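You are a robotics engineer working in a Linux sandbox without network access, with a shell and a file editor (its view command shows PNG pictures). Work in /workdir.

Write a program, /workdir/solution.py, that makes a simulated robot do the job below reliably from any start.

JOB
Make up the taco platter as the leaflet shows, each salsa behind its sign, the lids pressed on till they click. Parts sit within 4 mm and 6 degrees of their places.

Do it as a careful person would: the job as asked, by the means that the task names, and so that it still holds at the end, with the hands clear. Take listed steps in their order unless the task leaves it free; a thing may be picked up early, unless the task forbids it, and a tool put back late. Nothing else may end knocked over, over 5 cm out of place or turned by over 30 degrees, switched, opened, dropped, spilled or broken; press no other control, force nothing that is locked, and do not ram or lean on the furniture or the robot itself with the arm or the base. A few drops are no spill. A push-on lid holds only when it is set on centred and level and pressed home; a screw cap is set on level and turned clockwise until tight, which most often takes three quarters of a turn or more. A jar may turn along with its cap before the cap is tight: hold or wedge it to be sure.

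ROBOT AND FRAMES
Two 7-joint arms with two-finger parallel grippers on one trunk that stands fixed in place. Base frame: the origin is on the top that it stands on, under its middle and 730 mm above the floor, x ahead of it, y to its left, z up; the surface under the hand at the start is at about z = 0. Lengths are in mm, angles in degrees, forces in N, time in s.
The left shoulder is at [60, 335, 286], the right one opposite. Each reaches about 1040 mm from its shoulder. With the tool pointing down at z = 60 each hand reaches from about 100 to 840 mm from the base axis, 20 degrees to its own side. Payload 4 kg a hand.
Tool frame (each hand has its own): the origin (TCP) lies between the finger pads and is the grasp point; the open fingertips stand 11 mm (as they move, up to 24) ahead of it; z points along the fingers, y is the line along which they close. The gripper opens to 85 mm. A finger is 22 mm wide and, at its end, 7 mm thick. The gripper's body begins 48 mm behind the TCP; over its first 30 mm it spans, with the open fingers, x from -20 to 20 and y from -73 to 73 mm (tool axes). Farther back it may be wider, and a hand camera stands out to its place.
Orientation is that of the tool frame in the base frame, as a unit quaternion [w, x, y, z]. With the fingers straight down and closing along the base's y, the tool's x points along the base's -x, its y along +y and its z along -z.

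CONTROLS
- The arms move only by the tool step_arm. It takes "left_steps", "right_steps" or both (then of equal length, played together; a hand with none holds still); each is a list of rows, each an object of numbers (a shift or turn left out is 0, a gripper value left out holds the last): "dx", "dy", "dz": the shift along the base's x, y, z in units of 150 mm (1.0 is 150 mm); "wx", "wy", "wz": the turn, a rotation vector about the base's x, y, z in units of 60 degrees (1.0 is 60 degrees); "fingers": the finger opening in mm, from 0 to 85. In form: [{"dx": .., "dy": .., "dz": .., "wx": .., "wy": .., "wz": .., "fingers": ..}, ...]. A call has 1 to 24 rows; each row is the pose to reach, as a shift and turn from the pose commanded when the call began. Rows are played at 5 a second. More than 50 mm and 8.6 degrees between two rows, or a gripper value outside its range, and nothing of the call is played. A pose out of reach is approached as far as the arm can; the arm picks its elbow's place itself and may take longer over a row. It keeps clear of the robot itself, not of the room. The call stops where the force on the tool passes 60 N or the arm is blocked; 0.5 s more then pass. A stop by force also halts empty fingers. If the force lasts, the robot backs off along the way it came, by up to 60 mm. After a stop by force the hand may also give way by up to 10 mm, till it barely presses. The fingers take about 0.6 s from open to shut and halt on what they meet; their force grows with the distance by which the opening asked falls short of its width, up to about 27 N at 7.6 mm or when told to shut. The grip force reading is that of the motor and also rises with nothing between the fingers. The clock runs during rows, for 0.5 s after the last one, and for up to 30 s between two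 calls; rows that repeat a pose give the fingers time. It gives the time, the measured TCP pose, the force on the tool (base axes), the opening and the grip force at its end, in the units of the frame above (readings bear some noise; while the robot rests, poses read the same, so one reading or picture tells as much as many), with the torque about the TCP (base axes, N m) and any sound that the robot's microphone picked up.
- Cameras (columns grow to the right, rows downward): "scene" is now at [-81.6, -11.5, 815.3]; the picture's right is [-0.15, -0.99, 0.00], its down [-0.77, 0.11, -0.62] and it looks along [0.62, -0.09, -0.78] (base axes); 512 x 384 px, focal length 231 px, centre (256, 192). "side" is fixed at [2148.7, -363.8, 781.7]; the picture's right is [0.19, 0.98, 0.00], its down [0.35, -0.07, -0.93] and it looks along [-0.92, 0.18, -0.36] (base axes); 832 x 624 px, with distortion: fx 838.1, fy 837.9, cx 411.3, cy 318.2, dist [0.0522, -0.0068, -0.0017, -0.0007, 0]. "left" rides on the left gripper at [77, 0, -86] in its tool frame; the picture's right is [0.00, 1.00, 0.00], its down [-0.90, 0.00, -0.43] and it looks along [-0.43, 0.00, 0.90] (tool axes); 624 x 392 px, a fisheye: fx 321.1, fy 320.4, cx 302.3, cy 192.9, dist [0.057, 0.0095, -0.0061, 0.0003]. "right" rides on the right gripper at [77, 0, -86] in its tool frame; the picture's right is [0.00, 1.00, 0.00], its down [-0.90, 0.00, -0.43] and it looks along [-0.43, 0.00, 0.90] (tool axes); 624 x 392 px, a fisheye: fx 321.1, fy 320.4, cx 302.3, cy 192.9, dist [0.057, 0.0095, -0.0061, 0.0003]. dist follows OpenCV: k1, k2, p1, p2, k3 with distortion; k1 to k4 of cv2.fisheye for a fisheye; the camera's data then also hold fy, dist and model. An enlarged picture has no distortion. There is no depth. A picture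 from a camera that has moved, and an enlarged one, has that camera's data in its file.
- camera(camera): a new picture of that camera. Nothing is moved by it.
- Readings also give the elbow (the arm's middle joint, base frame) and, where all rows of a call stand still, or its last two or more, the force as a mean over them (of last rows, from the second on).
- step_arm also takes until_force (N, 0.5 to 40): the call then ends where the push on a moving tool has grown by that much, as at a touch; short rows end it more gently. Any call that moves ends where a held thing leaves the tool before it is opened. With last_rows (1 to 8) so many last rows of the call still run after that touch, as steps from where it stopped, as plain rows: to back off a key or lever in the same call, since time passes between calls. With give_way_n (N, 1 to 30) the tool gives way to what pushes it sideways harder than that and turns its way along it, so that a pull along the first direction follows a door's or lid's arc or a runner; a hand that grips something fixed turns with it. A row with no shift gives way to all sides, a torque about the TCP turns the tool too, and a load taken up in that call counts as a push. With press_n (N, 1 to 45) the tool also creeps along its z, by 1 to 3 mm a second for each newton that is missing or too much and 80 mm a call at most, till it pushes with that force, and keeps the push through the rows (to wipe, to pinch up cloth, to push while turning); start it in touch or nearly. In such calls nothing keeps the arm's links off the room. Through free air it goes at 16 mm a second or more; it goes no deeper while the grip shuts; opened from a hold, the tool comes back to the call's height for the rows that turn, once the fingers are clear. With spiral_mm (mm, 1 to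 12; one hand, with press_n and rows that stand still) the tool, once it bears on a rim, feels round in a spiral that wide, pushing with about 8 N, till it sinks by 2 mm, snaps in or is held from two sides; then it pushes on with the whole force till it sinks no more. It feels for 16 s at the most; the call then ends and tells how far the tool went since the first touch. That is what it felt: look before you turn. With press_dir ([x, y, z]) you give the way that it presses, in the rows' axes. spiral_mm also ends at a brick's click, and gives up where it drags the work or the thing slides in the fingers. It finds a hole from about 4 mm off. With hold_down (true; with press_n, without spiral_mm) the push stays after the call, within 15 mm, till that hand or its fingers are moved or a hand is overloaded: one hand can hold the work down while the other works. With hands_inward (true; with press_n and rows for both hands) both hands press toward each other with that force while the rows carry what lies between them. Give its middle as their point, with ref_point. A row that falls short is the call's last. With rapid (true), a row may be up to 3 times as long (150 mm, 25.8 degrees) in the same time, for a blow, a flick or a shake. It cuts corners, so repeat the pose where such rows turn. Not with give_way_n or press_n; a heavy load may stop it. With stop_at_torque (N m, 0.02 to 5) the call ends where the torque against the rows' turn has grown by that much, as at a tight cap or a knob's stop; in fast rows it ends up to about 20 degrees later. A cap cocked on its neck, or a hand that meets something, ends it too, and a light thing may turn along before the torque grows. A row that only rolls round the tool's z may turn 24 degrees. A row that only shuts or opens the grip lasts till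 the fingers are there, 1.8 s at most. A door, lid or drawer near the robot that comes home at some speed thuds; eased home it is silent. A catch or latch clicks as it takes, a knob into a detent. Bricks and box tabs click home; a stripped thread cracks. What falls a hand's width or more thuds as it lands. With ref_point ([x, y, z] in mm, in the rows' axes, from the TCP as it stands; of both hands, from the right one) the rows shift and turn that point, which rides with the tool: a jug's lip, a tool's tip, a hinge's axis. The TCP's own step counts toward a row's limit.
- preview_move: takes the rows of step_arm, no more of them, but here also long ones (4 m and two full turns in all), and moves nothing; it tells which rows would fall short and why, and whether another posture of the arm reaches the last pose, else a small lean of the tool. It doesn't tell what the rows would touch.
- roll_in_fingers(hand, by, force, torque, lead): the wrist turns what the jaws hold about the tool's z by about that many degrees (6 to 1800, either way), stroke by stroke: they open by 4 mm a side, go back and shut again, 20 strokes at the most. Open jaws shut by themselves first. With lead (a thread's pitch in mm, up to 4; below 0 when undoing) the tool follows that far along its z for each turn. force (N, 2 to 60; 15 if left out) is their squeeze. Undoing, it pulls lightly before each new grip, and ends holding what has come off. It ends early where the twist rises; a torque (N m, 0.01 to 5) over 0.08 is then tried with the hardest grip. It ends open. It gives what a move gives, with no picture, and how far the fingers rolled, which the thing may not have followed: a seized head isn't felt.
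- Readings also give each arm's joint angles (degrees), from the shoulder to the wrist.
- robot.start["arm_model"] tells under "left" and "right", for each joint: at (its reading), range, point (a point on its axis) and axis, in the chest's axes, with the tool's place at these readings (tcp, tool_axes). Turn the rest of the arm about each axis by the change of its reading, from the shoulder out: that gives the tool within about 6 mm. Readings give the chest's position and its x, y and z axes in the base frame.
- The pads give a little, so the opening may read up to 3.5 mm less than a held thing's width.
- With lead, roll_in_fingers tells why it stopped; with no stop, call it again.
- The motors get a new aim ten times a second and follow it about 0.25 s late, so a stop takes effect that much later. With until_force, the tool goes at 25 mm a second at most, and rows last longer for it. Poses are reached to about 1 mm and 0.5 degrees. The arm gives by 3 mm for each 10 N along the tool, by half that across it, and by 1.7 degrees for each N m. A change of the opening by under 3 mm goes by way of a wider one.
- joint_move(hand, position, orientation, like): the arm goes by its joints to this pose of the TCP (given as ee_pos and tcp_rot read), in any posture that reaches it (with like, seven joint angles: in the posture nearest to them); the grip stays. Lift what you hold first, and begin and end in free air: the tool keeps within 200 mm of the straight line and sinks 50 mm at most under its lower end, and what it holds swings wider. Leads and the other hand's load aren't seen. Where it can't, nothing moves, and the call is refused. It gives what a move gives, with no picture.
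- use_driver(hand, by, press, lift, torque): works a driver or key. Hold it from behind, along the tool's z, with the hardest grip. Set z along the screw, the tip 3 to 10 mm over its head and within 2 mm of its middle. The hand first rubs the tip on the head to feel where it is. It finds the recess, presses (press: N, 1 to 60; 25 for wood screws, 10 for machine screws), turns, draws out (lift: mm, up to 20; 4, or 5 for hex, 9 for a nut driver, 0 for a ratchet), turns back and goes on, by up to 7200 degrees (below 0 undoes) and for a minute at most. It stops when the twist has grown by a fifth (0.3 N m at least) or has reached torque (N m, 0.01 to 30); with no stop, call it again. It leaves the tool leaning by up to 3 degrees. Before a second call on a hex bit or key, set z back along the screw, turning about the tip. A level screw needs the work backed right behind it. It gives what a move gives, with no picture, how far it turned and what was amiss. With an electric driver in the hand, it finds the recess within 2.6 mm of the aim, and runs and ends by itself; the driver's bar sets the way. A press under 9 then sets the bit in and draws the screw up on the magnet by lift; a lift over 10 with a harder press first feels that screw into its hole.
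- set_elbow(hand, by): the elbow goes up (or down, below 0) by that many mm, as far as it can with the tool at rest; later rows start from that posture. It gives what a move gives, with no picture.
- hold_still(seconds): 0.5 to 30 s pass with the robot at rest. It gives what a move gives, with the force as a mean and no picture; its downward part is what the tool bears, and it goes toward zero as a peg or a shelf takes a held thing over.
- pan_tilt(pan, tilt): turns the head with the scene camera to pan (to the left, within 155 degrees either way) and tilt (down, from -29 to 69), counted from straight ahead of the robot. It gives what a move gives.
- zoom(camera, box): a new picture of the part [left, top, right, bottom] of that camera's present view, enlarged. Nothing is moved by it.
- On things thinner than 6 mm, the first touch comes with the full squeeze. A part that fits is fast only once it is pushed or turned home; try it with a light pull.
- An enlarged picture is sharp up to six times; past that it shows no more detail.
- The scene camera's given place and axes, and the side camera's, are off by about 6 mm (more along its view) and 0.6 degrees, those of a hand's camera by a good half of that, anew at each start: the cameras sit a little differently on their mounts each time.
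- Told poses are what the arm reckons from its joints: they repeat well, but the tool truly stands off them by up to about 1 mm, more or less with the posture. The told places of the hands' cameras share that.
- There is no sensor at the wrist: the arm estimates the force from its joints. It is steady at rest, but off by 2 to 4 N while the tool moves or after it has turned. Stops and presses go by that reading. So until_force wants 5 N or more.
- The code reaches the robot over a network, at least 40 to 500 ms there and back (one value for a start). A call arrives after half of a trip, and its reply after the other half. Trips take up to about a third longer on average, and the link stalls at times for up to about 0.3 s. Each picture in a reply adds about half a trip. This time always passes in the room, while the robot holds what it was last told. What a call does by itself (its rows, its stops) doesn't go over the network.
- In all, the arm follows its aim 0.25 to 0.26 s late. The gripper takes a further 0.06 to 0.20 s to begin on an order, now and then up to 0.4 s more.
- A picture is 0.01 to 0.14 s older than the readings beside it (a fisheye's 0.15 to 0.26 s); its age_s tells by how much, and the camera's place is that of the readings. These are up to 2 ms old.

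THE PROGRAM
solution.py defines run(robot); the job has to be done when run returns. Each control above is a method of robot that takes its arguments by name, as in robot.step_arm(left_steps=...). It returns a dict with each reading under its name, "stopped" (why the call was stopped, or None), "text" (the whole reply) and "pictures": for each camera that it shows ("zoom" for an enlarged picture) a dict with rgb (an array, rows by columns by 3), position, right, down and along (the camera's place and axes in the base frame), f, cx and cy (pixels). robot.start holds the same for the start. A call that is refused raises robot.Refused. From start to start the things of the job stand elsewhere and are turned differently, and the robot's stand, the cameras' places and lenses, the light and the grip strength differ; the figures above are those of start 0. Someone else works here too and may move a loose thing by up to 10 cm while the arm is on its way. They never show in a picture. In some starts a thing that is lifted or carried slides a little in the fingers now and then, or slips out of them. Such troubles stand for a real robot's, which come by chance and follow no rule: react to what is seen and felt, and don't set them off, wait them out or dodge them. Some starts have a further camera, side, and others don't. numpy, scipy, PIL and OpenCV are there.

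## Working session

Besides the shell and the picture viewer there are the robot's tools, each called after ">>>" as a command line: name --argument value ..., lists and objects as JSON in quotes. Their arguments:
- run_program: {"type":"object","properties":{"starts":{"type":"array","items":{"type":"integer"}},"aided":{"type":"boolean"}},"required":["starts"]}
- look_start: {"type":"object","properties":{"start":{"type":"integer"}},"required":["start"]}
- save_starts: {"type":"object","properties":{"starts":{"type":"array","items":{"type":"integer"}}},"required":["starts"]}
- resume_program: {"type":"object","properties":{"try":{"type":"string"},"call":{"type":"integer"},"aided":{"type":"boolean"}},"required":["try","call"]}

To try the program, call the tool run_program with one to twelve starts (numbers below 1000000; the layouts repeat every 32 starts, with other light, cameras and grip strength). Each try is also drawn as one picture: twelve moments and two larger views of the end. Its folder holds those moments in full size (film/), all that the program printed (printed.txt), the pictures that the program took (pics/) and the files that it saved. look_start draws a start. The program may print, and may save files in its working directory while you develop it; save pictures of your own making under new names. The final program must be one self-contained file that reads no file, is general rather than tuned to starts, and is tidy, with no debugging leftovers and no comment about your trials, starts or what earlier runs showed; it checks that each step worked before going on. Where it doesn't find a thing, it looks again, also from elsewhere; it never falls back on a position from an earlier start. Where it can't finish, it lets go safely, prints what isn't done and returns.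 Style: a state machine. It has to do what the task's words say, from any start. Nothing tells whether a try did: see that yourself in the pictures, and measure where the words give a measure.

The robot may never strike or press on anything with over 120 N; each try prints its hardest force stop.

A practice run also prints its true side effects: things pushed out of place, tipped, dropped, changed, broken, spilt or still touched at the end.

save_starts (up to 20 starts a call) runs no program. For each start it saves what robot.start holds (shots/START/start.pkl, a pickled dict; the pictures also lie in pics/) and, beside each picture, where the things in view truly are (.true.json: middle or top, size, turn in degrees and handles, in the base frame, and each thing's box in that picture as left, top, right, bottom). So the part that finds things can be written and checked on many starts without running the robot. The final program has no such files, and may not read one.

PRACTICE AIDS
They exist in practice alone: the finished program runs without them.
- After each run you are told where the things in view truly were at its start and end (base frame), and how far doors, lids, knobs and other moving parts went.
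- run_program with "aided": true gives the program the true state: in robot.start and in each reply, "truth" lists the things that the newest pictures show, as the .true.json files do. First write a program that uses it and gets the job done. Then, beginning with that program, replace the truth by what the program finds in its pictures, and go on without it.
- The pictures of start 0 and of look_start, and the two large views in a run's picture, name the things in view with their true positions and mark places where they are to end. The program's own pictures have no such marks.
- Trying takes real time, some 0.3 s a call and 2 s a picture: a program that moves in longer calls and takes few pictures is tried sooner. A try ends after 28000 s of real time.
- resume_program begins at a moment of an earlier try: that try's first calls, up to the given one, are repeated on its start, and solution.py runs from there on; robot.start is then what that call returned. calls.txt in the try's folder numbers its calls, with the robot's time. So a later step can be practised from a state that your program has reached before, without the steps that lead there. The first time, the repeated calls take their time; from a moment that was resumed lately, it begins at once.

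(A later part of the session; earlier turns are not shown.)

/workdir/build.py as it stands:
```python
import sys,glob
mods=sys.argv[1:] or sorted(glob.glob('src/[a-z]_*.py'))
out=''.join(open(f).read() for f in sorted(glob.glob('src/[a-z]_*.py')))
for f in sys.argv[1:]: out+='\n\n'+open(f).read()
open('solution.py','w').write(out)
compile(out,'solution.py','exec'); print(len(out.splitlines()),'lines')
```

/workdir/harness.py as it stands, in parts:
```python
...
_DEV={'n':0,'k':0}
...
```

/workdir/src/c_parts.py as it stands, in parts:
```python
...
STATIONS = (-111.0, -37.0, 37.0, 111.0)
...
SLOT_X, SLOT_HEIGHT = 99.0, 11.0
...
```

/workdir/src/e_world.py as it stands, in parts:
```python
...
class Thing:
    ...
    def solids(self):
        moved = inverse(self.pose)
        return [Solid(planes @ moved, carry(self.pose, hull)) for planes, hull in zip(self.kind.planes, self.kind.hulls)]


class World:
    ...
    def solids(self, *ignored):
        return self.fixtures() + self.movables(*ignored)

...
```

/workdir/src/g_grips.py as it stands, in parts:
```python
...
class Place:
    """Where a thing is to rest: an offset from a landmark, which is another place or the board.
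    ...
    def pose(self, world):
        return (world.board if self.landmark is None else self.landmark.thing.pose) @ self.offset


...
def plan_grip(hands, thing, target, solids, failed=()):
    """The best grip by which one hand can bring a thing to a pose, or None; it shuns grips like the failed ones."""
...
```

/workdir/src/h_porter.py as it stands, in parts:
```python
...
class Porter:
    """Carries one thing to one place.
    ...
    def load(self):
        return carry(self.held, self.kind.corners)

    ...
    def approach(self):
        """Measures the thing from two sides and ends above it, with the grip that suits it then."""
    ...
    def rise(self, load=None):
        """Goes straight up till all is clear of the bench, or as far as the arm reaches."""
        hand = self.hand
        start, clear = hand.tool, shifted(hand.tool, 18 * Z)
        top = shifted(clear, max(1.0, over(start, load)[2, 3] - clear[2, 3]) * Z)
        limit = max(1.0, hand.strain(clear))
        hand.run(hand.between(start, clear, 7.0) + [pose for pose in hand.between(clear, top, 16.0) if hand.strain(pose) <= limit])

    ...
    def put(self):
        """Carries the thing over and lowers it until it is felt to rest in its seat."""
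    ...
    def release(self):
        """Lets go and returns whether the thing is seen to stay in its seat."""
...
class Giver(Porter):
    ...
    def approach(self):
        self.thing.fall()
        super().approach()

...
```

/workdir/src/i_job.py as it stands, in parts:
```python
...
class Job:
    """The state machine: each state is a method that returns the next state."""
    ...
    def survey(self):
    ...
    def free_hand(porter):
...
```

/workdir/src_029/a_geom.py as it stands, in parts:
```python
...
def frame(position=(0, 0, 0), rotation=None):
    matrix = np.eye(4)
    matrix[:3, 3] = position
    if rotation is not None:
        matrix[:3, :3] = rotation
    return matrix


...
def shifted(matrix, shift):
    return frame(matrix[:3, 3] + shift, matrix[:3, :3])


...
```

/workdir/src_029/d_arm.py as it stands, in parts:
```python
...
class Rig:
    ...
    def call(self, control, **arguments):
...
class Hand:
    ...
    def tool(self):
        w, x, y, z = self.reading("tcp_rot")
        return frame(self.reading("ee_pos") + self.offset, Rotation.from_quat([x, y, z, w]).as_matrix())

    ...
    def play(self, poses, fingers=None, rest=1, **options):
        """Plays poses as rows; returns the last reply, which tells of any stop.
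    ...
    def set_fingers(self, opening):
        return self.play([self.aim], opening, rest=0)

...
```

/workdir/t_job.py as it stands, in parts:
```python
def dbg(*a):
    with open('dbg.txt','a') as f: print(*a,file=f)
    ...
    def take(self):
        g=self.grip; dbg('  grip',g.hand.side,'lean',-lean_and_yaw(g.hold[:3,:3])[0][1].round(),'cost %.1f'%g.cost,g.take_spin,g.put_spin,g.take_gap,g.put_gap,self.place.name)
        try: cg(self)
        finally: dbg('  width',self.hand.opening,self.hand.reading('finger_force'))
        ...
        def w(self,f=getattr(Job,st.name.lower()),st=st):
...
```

```bash
cd /workdir && cat > st2.py <<'E'
import glob,re,sys,pickle,collections
import numpy as np
by=collections.defaultdict(list)
for f in sorted(sum([glob.glob(p+'/dbg.txt') for p in sys.argv[1:]],[])):
    L=open(f).read().splitlines(); R=f[:-8]
    for i,l in enumerate(L):
        if l.startswith('RELEASE') and i+1<len(L) and L[i+1].startswith('  measure'):
            g=[x for x in L[:i] if x.startswith('  grip') or x.startswith('  catch')][-1].split()
            m=L[i+1]; n=int(m.split()[1]); kind=m.split('[')[0].split()[-1]
            T=pickle.load(open(f'{R}/pics/{n:03d}.look','rb'))['truth']
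            if not T or '|' not in m: continue
            b=[t for t in T if 'board' in t['name']]
            name=m.split('| ')[1].split(' d=')[0]
            t=[t for t in T if t['name']==name]
            if not b or len(t)!=1: continue
            t=t[0]; d=np.array(t['centre'])-b[0]['centre']
            if kind=='sign': by[kind,g[1],t['tilt']].append(round(d[0],1))
            elif kind in('cup','rail','rack'): by[kind,g[1],0].append(round(d[0],1))
for k in sorted(by): print(k,len(by[k]),np.mean(by[k]).round(2),[float(v) for v in by[k]][:30])
E
python st2.py runs/029_* runs/03*
```

```text
('cup', 'left', 0) 42 52.62 [53.0, 52.0, 52.0, 50.0, 52.0, 52.0, 53.0, 53.0, 53.0, 53.0, 53.0, 52.0, 54.0, 54.0, 51.0, 53.0, 54.0, 52.0, 53.0, 53.0, 53.0, 52.0, 54.0, 53.0, 51.0, 53.0, 53.0, 54.0, 52.0, 53.0]
('cup', 'right', 0) 4 53.5 [53.0, 54.0, 53.0, 54.0]
('rack', 'right', 0) 12 -48.0 [-48.0, -47.0, -48.0, -48.0, -48.0, -48.0, -47.0, -48.0, -48.0, -49.0, -48.0, -49.0]
('rail', 'left', 0) 1 52.0 [52.0]
('rail', 'right', 0) 11 52.45 [53.0, 52.0, 53.0, 52.0, 53.0, 52.0, 52.0, 52.0, 52.0, 53.0, 53.0]
('sign', 'left', 0) 23 99.52 [100.0, 99.0, 99.0, 99.0, 100.0, 99.0, 100.0, 100.0, 100.0, 99.0, 100.0, 99.0, 99.0, 100.0, 99.0, 99.0, 99.0, 99.0, 100.0, 100.0, 100.0, 100.0, 100.0]
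('sign', 'left', 1) 1 99.0 [99.0]
('sign', 'left', 2) 4 99.5 [99.0, 100.0, 100.0, 99.0]
('sign', 'left', 3) 2 99.0 [98.0, 100.0]
('sign', 'left', 4) 3 99.33 [100.0, 98.0, 100.0]
('sign', 'left', 8) 1 97.0 [97.0]
('sign', 'left', 9) 11 98.45 [97.0, 101.0, 97.0, 97.0, 102.0, 97.0, 96.0, 97.0, 101.0, 97.0, 101.0]
('sign', 'right', 0) 14 99.93 [100.0, 100.0, 100.0, 100.0, 100.0, 100.0, 100.0, 100.0, 100.0, 100.0, 99.0, 100.0, 100.0, 100.0]
('sign', 'right', 5) 1 97.0 [97.0]
```

```bash
cd /workdir && cat > t_rel.py <<'E'
def run(robot):
    _DEV['robot']=robot
    job=Job(robot); job.survey(); w=job.world; rng=np.random.default_rng(int(robot.start['left_ee_pos'][0]*10))
    signs=[t for t in w.things if t.kind.name=='sign'][:3]; at={}
    left=job.hands[0]
    def let_go(self):
        hand=self.hand
        if self.held is not None:
            self.thing.pose,self.held=hand.tool@self.held,None
            t0=hand.rig.readings['t']
            if V=='B':
                hand.rig.call('step_arm',**{hand.side+'_steps':[dict(fingers=float(v)) for v in np.arange(47,52.6,0.4)]})
            if V=='C':
                hand.play([shifted(hand.aim,1.5*Z)],rest=0)
            dbg('  variant',V,round(hand.rig.readings['t']-t0,1),hand.opening,hand.force)
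            hand.set_fingers(max(hand.opening+6,self.kind.width+2*self.grip.put_gap))
        self.rise()
    Porter.let_go=let_go
    out=[]
    for n in range(18):
        if not signs: break
        t=signs[n%len(signs)]; V='ABC'[(n+n//3)%3]
        y=[y for y in STATIONS if y not in at.values()][-1]; dx=rng.choice([-0.9,-0.4,0.0,0.4])
        place=Place('slot',t.kind,frame((SLOT_X+dx,y,0)),SLOT_HEIGHT)
        g=plan_grip([left],t,place.pose(w),w.solids(t)) or plan_grip(job.hands,t,place.pose(w),w.solids(t))
        if g is None: continue
        p=Porter(job.scout,t,place,g,[])
        try:
            p.approach(); p.take(); p.put(); p.release(); at[t]=y
            T=[x for x in _DEV['truth'] if t.kind.colour in x['name'] and 'sign' in x['name']]
            out.append('%s%+.1f:%s'%(V,dx,T[0]['tilt'] if T else '?'))
        except Setback as e:
            out.append('(%s)'%str(e)[:30]); job.free_hand(p); signs.remove(t)
    print(' '.join(out))
E
python build.py harness.py t_job.py t_rel.py
```

```text
2518 lines
```

>>> run_program --starts '[66,69,84,86,89,91]' --aided true

```text
start 66: the program ran to its end; ended at 637 s after 416 calls; force stops 0; side effects: none; picture: runs/033_start66/film.png
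truly, at the start (base frame, mm): serving board middle [565.0, -25.0, 28.0], turned 90.0 degrees; steel taco rack middle [317.0, -394.0, 27.0], turned 101.0 degrees; black salsa rail middle [380.0, -25.0, 19.0], turned 90.0 degrees; beef taco middle [604.0, -471.0, 38.0], turned -111.0 degrees; beef taco middle [605.0, -345.0, 38.0], turned 90.0 degrees; beef taco middle [605.0, -265.0, 38.0], turned 90.0 degrees; lime half middle [496.0, -480.0, 24.0], turned -159.0 degrees; lime half middle [468.0, -295.0, 24.0], turned -163.0 degrees; red salsa cup middle [555.0, 210.0, 33.0], turned 90.0 degrees; red salsa sign middle [550.0, 390.0, 34.0], turned 90.0 degrees; green salsa cup middle [603.0, 480.0, 21.0], turned -144.0 degrees; green salsa sign middle [400.0, 390.0, 34.0], turned 90.0 degrees; orange salsa cup middle [555.0, 298.0, 33.0], turned 90.0 degrees; orange salsa sign middle [625.0, 390.0, 34.0], turned 90.0 degrees; white salsa cup middle [348.0, 475.0, 21.0], turned 85.0 degrees; white salsa sign middle [475.0, 390.0, 34.0], turned 90.0 degrees
truly, at the end (base frame, mm): serving board middle [565.0, -25.0, 28.0], turned 90.0 degrees; steel taco rack middle [316.0, -394.0, 27.0], turned 100.0 degrees; black salsa rail middle [380.0, -25.0, 19.0], turned 90.0 degrees; beef taco middle [604.0, -471.0, 38.0], turned -111.0 degrees; beef taco middle [605.0, -345.0, 38.0], turned 90.0 degrees; beef taco middle [605.0, -265.0, 38.0], turned 90.0 degrees; lime half middle [496.0, -480.0, 24.0], turned -159.0 degrees; lime half middle [468.0, -295.0, 24.0], turned -163.0 degrees; red salsa cup middle [555.0, 210.0, 33.0], turned 90.0 degrees; red salsa sign middle [664.0, -136.0, 50.0], turned 90.0 degrees; green salsa cup middle [603.0, 480.0, 21.0], turned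 -144.0 degrees; green salsa sign middle [662.0, 87.0, 50.0], turned 90.0 degrees; orange salsa cup middle [555.0, 298.0, 33.0], turned 90.0 degrees; orange salsa sign middle [665.0, 13.0, 50.0], turned 90.0 degrees; white salsa cup middle [348.0, 475.0, 21.0], turned 85.0 degrees; white salsa sign middle [475.0, 390.0, 34.0], turned 90.0 degrees
A-0.9:0 B+0.4:3 C+0.4:0 B+0.4:0 C+0.0:9 A+0.4:9 C-0.9:0 A+0.0:9 B+0.0:0 A+0.0:0 B-0.9:7 C-0.9:0 B-0.4:9 C+0.0:7 A+0.0:0 C-0.9:0 A+0.4:0 B+0.0:0

start 69: the program ran to its end; ended at 810 s after 448 calls; force stops 0; side effects: none; picture: runs/033_start69/film.png
truly, at the start (base frame, mm): serving board middle [573.0, -16.0, 28.0], turned 90.0 degrees; steel taco rack middle [295.0, -305.0, 25.0], turned -170.0 degrees; black salsa rail middle [388.0, -17.0, 19.0], turned 90.0 degrees; beef taco middle [615.0, -416.0, 38.0], turned 90.0 degrees; beef taco middle [615.0, -336.0, 38.0], turned 90.0 degrees; beef taco middle [614.0, -256.0, 38.0], turned 90.0 degrees; lime half middle [505.0, -505.0, 12.0], turned -62.0 degrees; lime half middle [589.0, -496.0, 12.0], turned -56.0 degrees; red salsa cup middle [561.0, 219.0, 33.0], turned 90.0 degrees; red salsa sign middle [556.0, 399.0, 34.0], turned 90.0 degrees; green salsa cup middle [646.0, 219.0, 33.0], turned 90.0 degrees; green salsa sign middle [406.0, 398.0, 34.0], turned 90.0 degrees; orange salsa cup middle [567.0, 327.0, 33.0], turned 171.0 degrees; orange salsa sign middle [631.0, 399.0, 34.0], turned 90.0 degrees; white salsa cup middle [454.0, 476.0, 21.0], turned -113.0 degrees; white salsa sign middle [481.0, 398.0, 34.0], turned 90.0 degrees
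truly, at the end (base frame, mm): serving board middle [573.0, -16.0, 28.0], turned 90.0 degrees; steel taco rack middle [295.0, -305.0, 25.0], turned -170.0 degrees; black salsa rail middle [388.0, -17.0, 19.0], turned 90.0 degrees; beef taco middle [615.0, -416.0, 38.0], turned 90.0 degrees; beef taco middle [615.0, -336.0, 38.0], turned 90.0 degrees; beef taco middle [614.0, -256.0, 38.0], turned 90.0 degrees; lime half middle [505.0, -505.0, 12.0], turned -62.0 degrees; lime half middle [589.0, -496.0, 12.0], turned -56.0 degrees; red salsa cup middle [562.0, 219.0, 33.0], turned 90.0 degrees; red salsa sign middle [531.0, 398.0, 19.0], turned 90.0 degrees; green salsa cup middle [647.0, 219.0, 33.0], turned 90.0 degrees; green salsa sign middle [672.0, 95.0, 50.0], turned 90.0 degrees; orange salsa cup middle [567.0, 325.0, 33.0], turned 171.0 degrees; orange salsa sign middle [669.0, 21.0, 50.0], turned 90.0 degrees; white salsa cup middle [454.0, 476.0, 21.0], turned -113.0 degrees; white salsa sign middle [481.0, 398.0, 34.0], turned 90.0 degrees
(the red sign does not go into ) B+0.4:9 C+0.4:9 B-0.9:4 C+0.4:2 A-0.9:9 C+0.4:9 A+0.4:9 B-0.9:9 A-0.9:0 B-0.4:0 C+0.0:9 B+0.4:0 C-0.9:0 A+0.4:0 C-0.4:3 A+0.0:0 B-0.4:9

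start 84: the program ran to its end; ended at 669 s after 444 calls; force stops 0; side effects: none; picture: runs/033_start84/film.png
truly, at the start (base frame, mm): serving board middle [626.0, 75.0, 28.0], turned 90.0 degrees; steel taco rack middle [442.0, -251.0, 28.0], turned 90.0 degrees; black salsa rail middle [441.0, 74.0, 19.0], turned 90.0 degrees; beef taco middle [667.0, -325.0, 38.0], turned 90.0 degrees; beef taco middle [612.0, -245.0, 38.0], turned -89.0 degrees; beef taco middle [667.0, -165.0, 38.0], turned 90.0 degrees; lime half middle [593.0, -406.0, 12.0], turned 155.0 degrees; lime half middle [355.0, -271.0, 12.0], turned 52.0 degrees; red salsa cup middle [560.0, 577.0, 21.0], turned -10.0 degrees; red salsa sign middle [610.0, 490.0, 34.0], turned 90.0 degrees; green salsa cup middle [620.0, 395.0, 33.0], turned 73.0 degrees; green salsa sign middle [460.0, 489.0, 34.0], turned 90.0 degrees; orange salsa cup middle [351.0, 415.0, 21.0], turned -116.0 degrees; orange salsa sign middle [685.0, 490.0, 34.0], turned 90.0 degrees; white salsa cup middle [735.0, 557.0, 27.0], turned 115.0 degrees; white salsa sign middle [535.0, 489.0, 34.0], turned 90.0 degrees
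truly, at the end (base frame, mm): serving board middle [626.0, 75.0, 28.0], turned 90.0 degrees; steel taco rack middle [442.0, -251.0, 28.0], turned 90.0 degrees; black salsa rail middle [441.0, 74.0, 19.0], turned 90.0 degrees; beef taco middle [667.0, -325.0, 38.0], turned 90.0 degrees; beef taco middle [612.0, -245.0, 38.0], turned -89.0 degrees; beef taco middle [667.0, -165.0, 38.0], turned 90.0 degrees; lime half middle [593.0, -406.0, 12.0], turned 155.0 degrees; lime half middle [355.0, -271.0, 12.0], turned 52.0 degrees; red salsa cup middle [560.0, 577.0, 21.0], turned -10.0 degrees; red salsa sign middle [724.0, -36.0, 50.0], turned 90.0 degrees; green salsa cup middle [620.0, 395.0, 33.0], turned 73.0 degrees; green salsa sign middle [725.0, 185.0, 50.0], turned 90.0 degrees; orange salsa cup middle [351.0, 415.0, 21.0], turned -116.0 degrees; orange salsa sign middle [726.0, 112.0, 50.0], turned 90.0 degrees; white salsa cup middle [735.0, 557.0, 27.0], turned 115.0 degrees; white salsa sign middle [535.0, 489.0, 34.0], turned 90.0 degrees
Second look: the white cup is not seen where it was.
A-0.4:9 B-0.4:9 C+0.0:5 B+0.0:9 C-0.4:5 A+0.4:0 C+0.0:0 A-0.9:0 B-0.9:3 A-0.9:0 B-0.4:9 C+0.4:0 B-0.9:4 C+0.4:0 A+0.4:0 C+0.0:3 A-0.4:0 B+0.0:0

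start 86: the program ran to its end; ended at 600 s after 419 calls; force stops 0; side effects: none; picture: runs/033_start86/film.png
truly, at the start (base frame, mm): serving board middle [615.0, 25.0, 28.0], turned 90.0 degrees; steel taco rack middle [343.0, -348.0, 26.0], turned 31.0 degrees; black salsa rail middle [430.0, 25.0, 19.0], turned 90.0 degrees; beef taco middle [655.0, -375.0, 38.0], turned 90.0 degrees; beef taco middle [655.0, -295.0, 38.0], turned 90.0 degrees; beef taco middle [655.0, -215.0, 38.0], turned 90.0 degrees; lime half middle [693.0, -461.0, 12.0], turned -161.0 degrees; lime half middle [522.0, -455.0, 12.0], turned 78.0 degrees; red salsa cup middle [605.0, 260.0, 33.0], turned 90.0 degrees; red salsa sign middle [600.0, 440.0, 34.0], turned 90.0 degrees; green salsa cup middle [690.0, 260.0, 33.0], turned 90.0 degrees; green salsa sign middle [450.0, 440.0, 34.0], turned 90.0 degrees; orange salsa cup middle [349.0, 319.0, 21.0], turned 167.0 degrees; orange salsa sign middle [675.0, 440.0, 34.0], turned 90.0 degrees; white salsa cup middle [524.0, 537.0, 21.0], turned -33.0 degrees; white salsa sign middle [525.0, 440.0, 34.0], turned 90.0 degrees
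truly, at the end (base frame, mm): serving board middle [615.0, 25.0, 28.0], turned 90.0 degrees; steel taco rack middle [343.0, -348.0, 26.0], turned 31.0 degrees; black salsa rail middle [430.0, 25.0, 19.0], turned 90.0 degrees; beef taco middle [655.0, -375.0, 38.0], turned 90.0 degrees; beef taco middle [655.0, -295.0, 38.0], turned 90.0 degrees; beef taco middle [655.0, -215.0, 38.0], turned 90.0 degrees; lime half middle [693.0, -461.0, 12.0], turned -161.0 degrees; lime half middle [522.0, -455.0, 12.0], turned 78.0 degrees; red salsa cup middle [605.0, 260.0, 33.0], turned 90.0 degrees; red salsa sign middle [712.0, -86.0, 50.0], turned 90.0 degrees; green salsa cup middle [690.0, 260.0, 33.0], turned 90.0 degrees; green salsa sign middle [715.0, 136.0, 50.0], turned 90.0 degrees; orange salsa cup middle [349.0, 319.0, 21.0], turned 167.0 degrees; orange salsa sign middle [716.0, 62.0, 50.0], turned 90.0 degrees; white salsa cup middle [524.0, 537.0, 21.0], turned -33.0 degrees; white salsa sign middle [525.0, 440.0, 34.0], turned 90.0 degrees
A-0.9:0 B-0.9:9 C-0.9:0 B+0.4:9 C-0.9:5 A-0.4:9 C-0.4:6 A+0.4:0 B+0.0:9 A-0.4:9 B+0.4:9 C-0.4:5 B-0.9:4 C-0.9:4 A-0.4:0 C+0.4:9 A+0.0:2 B-0.4:7

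start 89: the program ran to its end; ended at 653 s after 389 calls; force stops 0; side effects: none; picture: runs/033_start89/film.png
truly, at the start (base frame, mm): serving board middle [565.0, -25.0, 28.0], turned 90.0 degrees; steel taco rack middle [313.0, -380.0, 27.0], turned -115.0 degrees; black salsa rail middle [380.0, -25.0, 19.0], turned 90.0 degrees; beef taco middle [588.0, -524.0, 26.0], turned 79.0 degrees; beef taco middle [605.0, -345.0, 38.0], turned 90.0 degrees; beef taco middle [605.0, -265.0, 38.0], turned 90.0 degrees; lime half middle [496.0, -435.0, 24.0], turned 163.0 degrees; lime half middle [467.0, -339.0, 24.0], turned 27.0 degrees; red salsa cup middle [542.0, 262.0, 33.0], turned -71.0 degrees; red salsa sign middle [550.0, 390.0, 34.0], turned 90.0 degrees; green salsa cup middle [642.0, 476.0, 21.0], turned -49.0 degrees; green salsa sign middle [400.0, 390.0, 34.0], turned 90.0 degrees; orange salsa cup middle [663.0, 259.0, 33.0], turned -151.0 degrees; orange salsa sign middle [625.0, 390.0, 34.0], turned 90.0 degrees; white salsa cup middle [536.0, 470.0, 21.0], turned -80.0 degrees; white salsa sign middle [475.0, 390.0, 34.0], turned 90.0 degrees
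truly, at the end (base frame, mm): serving board middle [565.0, -25.0, 28.0], turned 90.0 degrees; steel taco rack middle [313.0, -380.0, 27.0], turned -115.0 degrees; black salsa rail middle [380.0, -25.0, 19.0], turned 90.0 degrees; beef taco middle [588.0, -524.0, 26.0], turned 79.0 degrees; beef taco middle [605.0, -345.0, 38.0], turned 90.0 degrees; beef taco middle [605.0, -265.0, 38.0], turned 90.0 degrees; lime half middle [496.0, -435.0, 24.0], turned 163.0 degrees; lime half middle [467.0, -339.0, 24.0], turned 27.0 degrees; red salsa cup middle [542.0, 262.0, 33.0], turned -71.0 degrees; red salsa sign middle [626.0, 219.0, 14.0], turned -72.0 degrees; green salsa cup middle [642.0, 476.0, 21.0], turned -49.0 degrees; green salsa sign middle [665.0, 86.0, 50.0], turned -90.0 degrees; orange salsa cup middle [663.0, 259.0, 33.0], turned -151.0 degrees; orange salsa sign middle [662.0, -61.0, 50.0], turned 90.0 degrees; white salsa cup middle [536.0, 470.0, 21.0], turned -80.0 degrees; white salsa sign middle [475.0, 390.0, 34.0], turned 90.0 degrees
(the left arm was stopped (stop) B+0.0:9 C+0.4:0 B-0.4:9 C+0.4:0 A-0.9:2 (the green sign is not seen whe) A+0.0:0 B-0.4:4 A-0.9:9 B+0.0:9 C+0.0:0 B+0.0:5 C+0.0:9 A+0.0:0 C+0.4:9 A-0.9:5 B-0.9:9

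start 91: the program ran to its end; ended at 704 s after 466 calls; force stops 0; side effects: none; picture: runs/033_start91/film.png
truly, at the start (base frame, mm): serving board middle [565.0, -25.0, 28.0], turned 90.0 degrees; steel taco rack middle [400.0, -337.0, 28.0], turned -91.0 degrees; black salsa rail middle [380.0, -25.0, 19.0], turned 90.0 degrees; beef taco middle [605.0, -425.0, 38.0], turned 90.0 degrees; beef taco middle [605.0, -345.0, 38.0], turned 90.0 degrees; beef taco middle [605.0, -265.0, 38.0], turned 90.0 degrees; lime half middle [299.0, -282.0, 12.0], turned 52.0 degrees; lime half middle [592.0, -505.0, 12.0], turned -172.0 degrees; red salsa cup middle [555.0, 210.0, 33.0], turned 90.0 degrees; red salsa sign middle [550.0, 390.0, 34.0], turned 90.0 degrees; green salsa cup middle [647.0, 249.0, 33.0], turned -90.0 degrees; green salsa sign middle [400.0, 390.0, 34.0], turned 90.0 degrees; orange salsa cup middle [350.0, 399.0, 33.0], turned -61.0 degrees; orange salsa sign middle [625.0, 390.0, 34.0], turned 90.0 degrees; white salsa cup middle [512.0, 478.0, 21.0], turned -81.0 degrees; white salsa sign middle [475.0, 390.0, 34.0], turned 90.0 degrees
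truly, at the end (base frame, mm): serving board middle [565.0, -25.0, 28.0], turned 90.0 degrees; steel taco rack middle [400.0, -337.0, 28.0], turned -91.0 degrees; black salsa rail middle [380.0, -25.0, 19.0], turned 90.0 degrees; beef taco middle [605.0, -425.0, 38.0], turned 90.0 degrees; beef taco middle [605.0, -345.0, 38.0], turned 90.0 degrees; beef taco middle [605.0, -265.0, 38.0], turned 90.0 degrees; lime half middle [299.0, -282.0, 12.0], turned 52.0 degrees; lime half middle [592.0, -505.0, 12.0], turned -172.0 degrees; red salsa cup middle [555.0, 210.0, 33.0], turned 90.0 degrees; red salsa sign middle [663.0, -136.0, 50.0], turned 90.0 degrees; green salsa cup middle [647.0, 249.0, 33.0], turned -90.0 degrees; green salsa sign middle [665.0, 86.0, 50.0], turned 90.0 degrees; orange salsa cup middle [350.0, 399.0, 33.0], turned -61.0 degrees; orange salsa sign middle [662.0, -63.0, 50.0], turned 90.0 degrees; white salsa cup middle [512.0, 478.0, 21.0], turned -81.0 degrees; white salsa sign middle [475.0, 390.0, 34.0], turned 90.0 degrees
A+0.0:0 B+0.0:9 C+0.4:9 B+0.0:9 C+0.4:0 (the orange sign does not go in) C-0.9:4 A+0.0:0 B-0.9:6 A-0.9:0 B+0.4:3 C+0.4:3 B+0.0:9 C-0.4:0 A-0.9:7 C+0.0:9 A-0.9:4 B+0.4:0
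```

```bash
cd /workdir; grep -n "" runs/033_start69/dbg.txt | sed -n '23,50p' | cut -c1-180; awk '$1>=56 && $1<=100' runs/033_start69/log.txt | cut -c1-135 | head -42
```

```text
23:  measure 41 red sign [ 0.4 -0.2 -0.2 -0.   0.  -0. ] merit 0.48 | red salsa sign d=[-0.2 -0.3 -0.3] tilt 0.0/0
24:  grip left lean 5.0 cost 1.8 0.0 0.0 9.0 9.0 slot
25:  width 49.9 26.0
26:  load 48 [-1.3  0.2 -0.5  0.   0.9 -0. ] sup 0.87 | red salsa sign d=[-1.  -0.  -0.6] tilt 0.6/0
27:  place [ 0.  -0.5  0.2 -0.   0.  -0.1] [  0.84 307.  ]
28:  load 50 [-0.4  0.  -1.5 -0.   2.1 -0.1] sup 0.87 | red salsa sign d=[-0.3 -0.1 -1.5] tilt 2.1/1
29:  place [ 0.1 -0.2  0.5  0.   0.  -0.1] [  0.82 140.  ]
30:  load 54 [-0.1  0.  -0.   0.  -0.1  0. ] sup 0.89 | red salsa sign d=[-0.6 -0.3 -2.8] tilt 0.1/3
31:  place [-0.3 -0.4  0.4  0.   0.  -0.2] [  0.82 134.  ]
32:  load 57 [-0.   0.  -0.1 -0.   0.1 -0. ] sup 0.89 | red salsa sign d=[-0.8 -0.  -2.1] tilt 0.1/3
33:  place [-0.1 -0.   0.6  0.1  0.  -0.2] [  0.82 133.  ]
34:  load 64 [ 0.  -0.   0.  -0.  -0.1 -0. ] sup 0.88 | red salsa sign d=[-0.6  0.  -1.7] tilt 0.1/3
35:  place [-0.2  0.   0.5  0.   0.  -0.1] [  0.88 132.  ]
36:  variant A 0.0 49.9 [-0.3  0.8  1.7]
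37:  measure 81 orange sign [-0.6  0.3 -0.   0.  -0.  -1.1] merit 0.54 | orange salsa sign d=[-0.4  0.2 -0. ] tilt 0.0/0
38:  measure 84 orange sign [-0.2  0.  -0.2  0.   0.  -0. ] merit 0.49 | orange salsa sign d=[-0.5  0.2 -0.2] tilt 0.0/0
39:  grip left lean -0.0 cost 0.3 0.0 0.0 9.0 9.0 slot
40:  width 49.9 27.4
41:  load 91 [-0.7 -0.   0.   0.   0.2  0. ] sup 0.90 | orange salsa sign d=[-0.9 -0.8 -0.2] tilt 0.4/1
42:  place [ 0.1 -0.5  0.1 -0.   0.  -0.1] [  0.81 307.  ]
43:  load 95 [-0.  -0.  -0.2 -0.   0.1 -0. ] sup 0.95 | orange salsa sign d=[-0.4  0.1 -0.6] tilt 0.2/1
44:  place [-0.2  0.1  0.2 -0.   0.  -0.1] [  0.87 190.  ]
45:  seated [-0.2  0.3 -0.4] [0.3 0.1 1.7] [-0.2  0.3 -0.4]  True
46:  variant B 4.9 53.3 [ 0.4 -0.2  1.1]
47:  measure 104 orange sign [-0.   0.5 -0.1 -0.  -7.5 -0. ] merit 0.31 | orange salsa sign d=[-0.7 -0.2 -0. ] tilt 7.5/9
48:  measure 106 green sign [-0.5 -0.5 -0.1 -0.   0.   0.1] merit 0.47 | green salsa sign d=[-0.8 -0.2 -0.2] tilt 0.0/0
49:  measure 109 green sign [ 0.4  0.2 -0.2 -0.   0.   0. ] merit 0.45 | green salsa sign d=[-0.4 -0.  -0.3] tilt 0.0/0
50:  grip left lean 5.0 cost 1.8 0.0 0.0 9.0 6.0 slot
56 139.0 step_arm l 3 {} [670.8, 94.9, 89.3] F [0.1, 1.0, 0.0] w 49.9 26.5 elb [357. 172. 538.] j [ 29.  53.  14.  65. -11.  55. -16.] 
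58 141.2 step_arm l 2 {} [670.6, 94.8, 89.1] F [0.2, 0.9, 0.0] w 49.9 26.4 elb [357. 172. 538.] j [ 29.  53.  14.  65. -11.  55. -16.] 
59 142.6 step_arm l 2 {} [669.9, 95.9, 89.0] F [0.4, 0.6, 0.2] w 49.9 27.1 elb [357. 172. 539.] j [ 29.  53.  14.  66. -11.  55. -16.] 
60 144.0 step_arm l 2 {} [669.9, 95.9, 88.9] F [0.5, 0.7, 0.1] w 49.9 27.0 elb [357. 172. 539.] j [ 29.  53.  14.  66. -11.  55. -16.] 
61 145.4 step_arm l 2 {} [669.9, 94.8, 89.0] F [-0.1, 1.1, 0.4] w 49.9 26.4 elb [357. 172. 539.] j [ 29.  53.  14.  66. -11.  55. -16.]
62 147.4 step_arm l 17 {'until_force': 5.5} [670.4, 94.6, 82.0] F [-0.8, -0.6, 0.7] w 49.9 26.3 elb [359. 171. 536.] j [ 29.  53.  14. 
63 149.1 step_arm l 3 {} [669.0, 95.0, 88.6] F [-0.9, -0.6, 0.0] w 49.9 26.2 elb [356. 172. 539.] j [ 29.  53.  14.  66. -10.  55. -16.
65 151.3 step_arm l 2 {} [669.0, 95.1, 88.5] F [-0.8, -0.7, 0.2] w 49.9 26.6 elb [356. 172. 539.] j [ 29.  53.  14.  66. -10.  55. -16.
66 152.7 step_arm l 2 {} [669.5, 95.4, 89.0] F [-0.3, -0.3, 0.5] w 49.9 26.6 elb [358. 173. 538.] j [ 29.  53.  14.  65. -11.  56. -16.
67 154.1 step_arm l 2 {} [669.8, 95.3, 89.2] F [-0.3, -0.4, 0.7] w 49.9 26.6 elb [358. 173. 538.] j [ 29.  53.  14.  65. -11.  56. -16.
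68 155.5 step_arm l 2 {} [669.9, 95.6, 88.9] F [-0.3, -0.5, 0.0] w 49.9 26.7 elb [357. 172. 539.] j [ 29.  53.  14.  66. -10.  55. -16.
69 157.6 step_arm l 17 {'until_force': 5.5} [670.3, 96.0, 81.9] F [-0.4, -0.6, 0.4] w 49.9 26.3 elb [359. 172. 536.] j [ 29.  53.  14. 
70 159.2 step_arm l 3 {} [669.7, 94.9, 88.6] F [0.2, 0.1, -1.0] w 49.9 26.5 elb [357. 172. 539.] j [ 29.  53.  14.  66. -10.  55. -16.]
71 161.6 step_arm l 7 {} [669.3, 94.9, 141.7] F [0.1, 0.0, -1.4] w 49.9 25.8 elb [343. 179. 559.] j [ 29.  49.  15.  62. -10.  62. -17.
72 164.6 step_arm l 10 {} [553.7, 398.7, 121.6] F [-0.2, 0.7, -1.0] w 49.9 26.4 elb [285. 345. 641.] j [ -2.  32.  10. 101. -10.  40.  
73 166.0 step_arm l 2 {} [553.9, 398.2, 121.5] F [-0.4, 1.0, -0.9] w 49.9 26.2 elb [285. 345. 641.] j [ -2.  32.  10. 101. -10.  40.  1
74 167.3 step_arm l 2 {} [554.7, 398.4, 121.2] F [-0.2, 1.0, -0.7] w 49.9 26.5 elb [286. 345. 640.] j [ -2.  32.  10. 100. -10.  40.  1
75 168.7 step_arm l 2 {} [554.9, 399.4, 121.4] F [0.1, 0.2, -0.7] w 49.9 25.8 elb [286. 345. 640.] j [ -2.  32.  10. 100. -10.  40.  17
76 172.9 step_arm l 22 {'until_force': 5.5} [554.7, 398.5, 66.0] F [-0.3, 0.8, 1.7] w 49.9 26.1 elb [319. 352. 617.] j [ -4.  38.   8. 
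77 174.7 step_arm l 1 {} [554.8, 398.5, 66.0] F [-0.2, 0.8, 1.2] w 67.9 0.0 elb [319. 352. 617.] j [ -4.  38.   8. 103. -12.  32.  19.]
78 177.1 step_arm l 7 {} [554.3, 398.6, 121.3] F [-0.7, 0.8, 0.5] w 67.9 0.0 elb [286. 346. 641.] j [ -3.  32.   9. 101. -10.  40.  17.
79 179.0 step_arm l 5 {} [554.3, 398.7, 140.0] F [0.1, -0.1, -0.2] w 67.9 0.2 elb [275. 344. 647.] j [-2. 31. 10. 99. -9. 43. 16.] None
80 180.7 step_arm l 3 {} [596.6, 398.9, 153.5] F [-0.5, -0.6, 0.1] w 84.9 0.0 elb [326. 340. 612.] j [-1. 39. 11. 80. -8. 62. 12.] None
82 183.2 step_arm l 1 {} [596.6, 398.9, 153.7] F [-0.7, -0.8, 0.1] w 67.9 0.1 elb [326. 340. 612.] j [-1. 39. 11. 80. -8. 62. 12.] None
83 184.8 step_arm l 3 {} [630.5, 399.0, 119.6] F [0.3, -1.2, -0.5] w 67.9 0.1 elb [361. 343. 580.] j [-2. 46. 10. 74. -8. 62. 12.] None
85 187.0 step_arm l 2 {} [630.4, 399.0, 120.0] F [0.3, -1.2, -0.4] w 67.9 0.0 elb [360. 343. 580.] j [-2. 45. 10. 74. -8. 62. 12.] None
86 191.0 step_arm l 15 {'until_force': 7.0} [630.5, 399.2, 53.7] F [-0.6, 0.9, 1.2] w 67.9 0.1 elb [385. 346. 552.] j [-2. 51. 10. 77. 
88 193.4 step_arm l 1 {} [630.5, 399.2, 53.8] F [-0.5, 0.9, 1.4] w 49.9 27.6 elb [385. 346. 552.] j [-2. 50. 10. 77. -9. 53. 13.] None 
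89 196.2 step_arm l 9 {} [630.8, 399.1, 138.4] F [0.3, -0.4, 0.2] w 49.9 27.4 elb [354. 344. 587.] j [-2. 44. 10. 72. -8. 64. 12.] None
90 199.2 step_arm l 9 {} [670.8, 94.3, 137.8] F [-0.7, 0.7, -1.1] w 49.9 27.3 elb [381. 192. 520.] j [ 24.  56.  10.  48.  -8.  77. -17
92 202.2 step_arm l 5 {} [671.5, 95.0, 85.8] F [0.2, 0.5, -0.2] w 49.9 27.1 elb [388. 183. 504.] j [ 25.  59.  11.  52. -10.  70. -16.]
93 203.5 step_arm l 2 {} [672.0, 95.0, 84.3] F [-0.3, 0.6, -0.5] w 49.9 28.0 elb [389. 183. 503.] j [ 25.  59.  11.  52. -10.  70. -16.
94 204.9 step_arm l 2 {} [672.1, 95.1, 84.6] F [-0.3, 0.7, -0.6] w 49.9 27.2 elb [389. 183. 503.] j [ 25.  59.  11.  52. -10.  70. -16.
96 207.2 step_arm l 2 {} [672.2, 94.8, 85.4] F [-0.2, 0.7, -0.8] w 49.9 27.5 elb [389. 181. 502.] j [ 25.  59.  11.  52. -10.  70. -17.
97 208.7 step_arm l 2 {} [672.3, 96.1, 85.5] F [-0.3, 0.6, -0.6] w 49.9 27.7 elb [389. 182. 503.] j [ 25.  59.  11.  52. -10.  70. -16.
98 210.0 step_arm l 2 {} [672.3, 95.9, 85.5] F [-0.1, 0.7, -0.8] w 49.9 27.9 elb [389. 181. 503.] j [ 25.  59.  11.  52. -10.  70. -16.
99 211.5 step_arm l 2 {} [671.2, 95.0, 85.8] F [-0.3, 0.6, -0.7] w 49.9 27.5 elb [388. 181. 503.] j [ 25.  59.  11.  52. -10.  70. -17.
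100 214.9 step_arm l 17 {'until_force': 5.5} [671.5, 95.6, 70.0] F [0.3, 0.1, 1.7] w 49.9 27.8 elb [392. 181. 497.] j [ 25.  60.  11.  
```

```bash
cd /workdir && grep -n "" runs/033_start91/dbg.txt | sed -n '72,100p' | cut -c1-170; echo; grep -n "" runs/033_start89/dbg.txt | sed -n '68,88p' | cut -c1-170
```

```text
72:  load 143 [ 0.1  0.  -0.1  0.  -0.2  0. ] sup 0.84 | green salsa sign d=[-1.4 -1.4 -0.5] tilt 0.1/1
73:  place [-0.   0.1  0.3 -0.   0.1  0. ] [  0.87 227.  ]
74:  seated [-0.8 -0.3 -0.7] [-1.8  0.3  1.6] [-0.8 -0.3 -0.7]  True
75:  variant C 0.9 50.0 [-2.6  0.2  0.2]
76:  measure 152 green sign [ 0.  -0.1 -0.1 -0.   0.4  0. ] merit 0.42 | green salsa sign d=[-0.2 -1.1  0.2] tilt 0.4/0
77:  measure 154 orange sign [ 0.1  0.2  0.  -0.   0.  -0. ] merit 0.54 | orange salsa sign d=[-1.6 -1.4 -0.2] tilt 7.7/9
78:  measure 157 orange sign [ 0.   0.1 -0.1 -0.   0.7 -0. ] merit 0.51 | orange salsa sign d=[-1.3 -1.4 -0.2] tilt 7.1/9
79:  grip left lean 5.0 cost 3.2 0.0 0.0 6.0 6.0 slot
80:  width 50.0 32.0
81:  load 164 [ 0.1  0.  -0.2  0.1 -0.3  0. ] sup 0.86 | orange salsa sign d=[-0.8 -0.4  0.3] tilt 0.5/2
82:  place [ 0.1  0.1  0.2 -0.   0.1  0. ] [  0.93 215.  ]
83:  load 169 [ 0.1  0.  -0.2  0.  -0.2  0. ] sup 0.86 | orange salsa sign d=[-0.4 -0.3 -0. ] tilt 0.2/1
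84:  place [ 0.2  0.2  0.3 -0.   0.1  0. ] [  0.85 109.  ]
85:  load 176 [-0.4  0.1 -1.2  0.1  0.8 -0.1] sup 0.88 | orange salsa sign d=[-1.3 -1.2 -1.6] tilt 1.1/1
86:  place [ 0.1 -0.1  0.1 -0.  -0.  -0.1] [  0.89 114.  ]
87:  load 181 [-0.3 -0.  -0.6 -0.   1.  -0.1] sup 0.86 | orange salsa sign d=[-0.9 -1.1 -1.9] tilt 1.0/2
88:  place [ 0.2  0.   0.2 -0.  -0.  -0.1] [  0.84 112.  ]
89:  load 186 [-0.1  0.   0.   0.  -0.1  0.1] sup 0.89 | orange salsa sign d=[-0.5 -0.8 -2.1] tilt 0.4/3
90:  place [ 0.4 -0.   0.2 -0.  -0.  -0.1] [  0.88 113.  ]
91:  load 193 [-0.  -0.  -0.1  0.   0.1  0. ] sup 0.90 | orange salsa sign d=[-0.9 -1.4 -1.8] tilt 0.6/3
92:  place [ 0.3  0.1  0.2  0.  -0.  -0.1] [  0.79 106.  ]
93:  load 198 [-0.   0.   0.  -0.  -0.1 -0. ] sup 0.87 | orange salsa sign d=[-1.2 -1.5 -2.4] tilt 0.4/3
94:  place [ 0.2 -0.   0.2  0.  -0.  -0.1] [  0.85 107.  ]
95:  variant A 0.0 50.0 [ 1.4 -1.   1.6]
96:  measure 212 red sign [ 0.1  0.1  0.  -0.   0.4 -0. ] merit 0.54 | red salsa sign d=[-1.9 -1.  -0.2] tilt 7.0/9
97:  measure 215 red sign [ 0.  -0.1 -0.  -0.   0.4  0. ] merit 0.49 | red salsa sign d=[-1.7 -1.1 -0.2] tilt 6.7/9
98:  grip left lean 16.0 cost 3.2 0.0 0.0 9.0 6.0 slot
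99:  width 50.0 32.3
100:  load 222 [ 0.7  0.2 -0.7  0.3 -1.3  0. ] sup 0.88 | red salsa sign d=[-1.2 -0.9 -1.3] tilt 1.5/2

68:  load 133 [-0.2  0.  -0.  -0.   0.2 -0. ] sup 0.93 | green salsa sign d=[-0.5  0.2  0.2] tilt 0.3/0
69:  place [ 0.1  0.   0.3  0.  -0.   0. ] [ 0.81 70.  ]
70:  seated [ 0.2  0.  -0.4] [ 0.   0.7 -0.2] [ 0.2  0.  -0.4]  True
71:  variant C 1.0 50.0 [-0.2  0.8 -1.3]
72:  measure 139 green sign [ 0.   0.  -0.  -0.   0.4 -0. ] merit 0.48 | green salsa sign d=[-0.9  0.9  0.3] tilt 0.4/0
73:  measure 141 orange sign [ 0.   0.1  0.  -0.  -0.1 -0. ] merit 0.52 | orange salsa sign d=[-1.4  0.5 -0.2] tilt 7.1/9
74:  measure 145 orange sign [ 0.  -0.1 -0.  -0.  -0.2 -0. ] merit 0.52 | orange salsa sign d=[-1.4  0.4 -0.2] tilt 7.2/9
75:  grip left lean 32.0 cost 7.3 0.0 0.0 9.0 3.5 slot
76:  width 50.0 24.6
77:  load 152 [ 1.3  0.1 -0.5 -0.2 -1.4 -0. ] sup 0.97 | orange salsa sign d=[-0.8  0.1 -0.6] tilt 1.5/2
78:  place [-0.1 -0.3  0.2 -0.  -0.  -0.1] [ 0.94 96.  ]
79:  load 154 [ 0.  0.  0. -0. -0.  0.] sup 0.98 | orange salsa sign d=[-0.5 -0.2 -0.9] tilt 0.1/0
80:  place [-0.  -0.2  0.2 -0.  -0.  -0.1] [ 0.78 85.  ]
81:  seated [ 0.7 -0.4 -0.7] [-0.3 -0.3 -0.5] [ 0.7 -0.4 -0.7]  True
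82:  variant A 0.0 50.0 [-0.3 -0.3 -0.5]
83:  measure 158 orange sign [ 0.1  0.1 -0.   0.  -1.1  0. ] merit 0.51 | orange salsa sign d=[-0.7  0.7  0.2] tilt 1.2/2
84:  measure 160 green sign [0. 0. 0. 0. 0. 0.] merit -1.00 | green salsa sign d=[-1.   0.8 -0. ] tilt 0.4/0
85:  measure 163 orange sign [-0.1 -0.3  0.   0.  -0.1 -0. ] merit 0.54 | orange salsa sign d=[-0.8  0.6 -0. ] tilt 1.3/2
86:  measure 166 orange sign [ 0.   0.4 -0.  -0.   0.  -0. ] merit 0.51 | orange salsa sign d=[-0.8  0.9 -0. ] tilt 1.3/2
87:  grip left lean 26.0 cost 5.4 0.0 0.0 6.0 9.0 slot
88:  width 50.0 23.9
```

```bash
cd /workdir && ls && wc -l src/*.py && cat build.py && cp -r src src_033
```

```text
build.py
c1.py
c2.py
c3.py
c4.py
cmp.py
devlib.py
devworld.py
e1.py
e2.py
e3.py
ed1.py
ed2.py
ed3.py
edit.py
g1.py
g2.py
g3.py
g4.py
g5.py
g6.py
g7.py
geofit.py
harness.py
l1.py
l2.py
l3.py
lk.py
m1.py
m2.py
mem.py
montage.py
p1.py
p2.py
p3.py
par_board.pkl
pics
probe_lib.py
runs
s1.py
s2.py
s3.py
s4.py
s5.py
sh.py
shots
solution.py
src
src_021
src_023
src_029
st1.py
st2.py
start0
t_cal.py
t_fine.py
t_jm.py
t_job.py
t_lid.py
t_place.py
t_rel.py
t_roll.py
t_settle.py
t_stop.py
t_survey.py
view
    94 src/a_geom.py
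   410 src/b_vision.py
   348 src/c_parts.py
   266 src/d_arm.py
   327 src/e_world.py
   152 src/f_survey.py
   210 src/g_grips.py
   260 src/h_porter.py
   261 src/i_job.py
  2328 total
import sys,glob
mods=sys.argv[1:] or sorted(glob.glob('src/[a-z]_*.py'))
out=''.join(open(f).read() for f in sorted(glob.glob('src/[a-z]_*.py')))
for f in sys.argv[1:]: out+='\n\n'+open(f).read()
open('solution.py','w').write(out)
compile(out,'solution.py','exec'); print(len(out.splitlines()),'lines')
```

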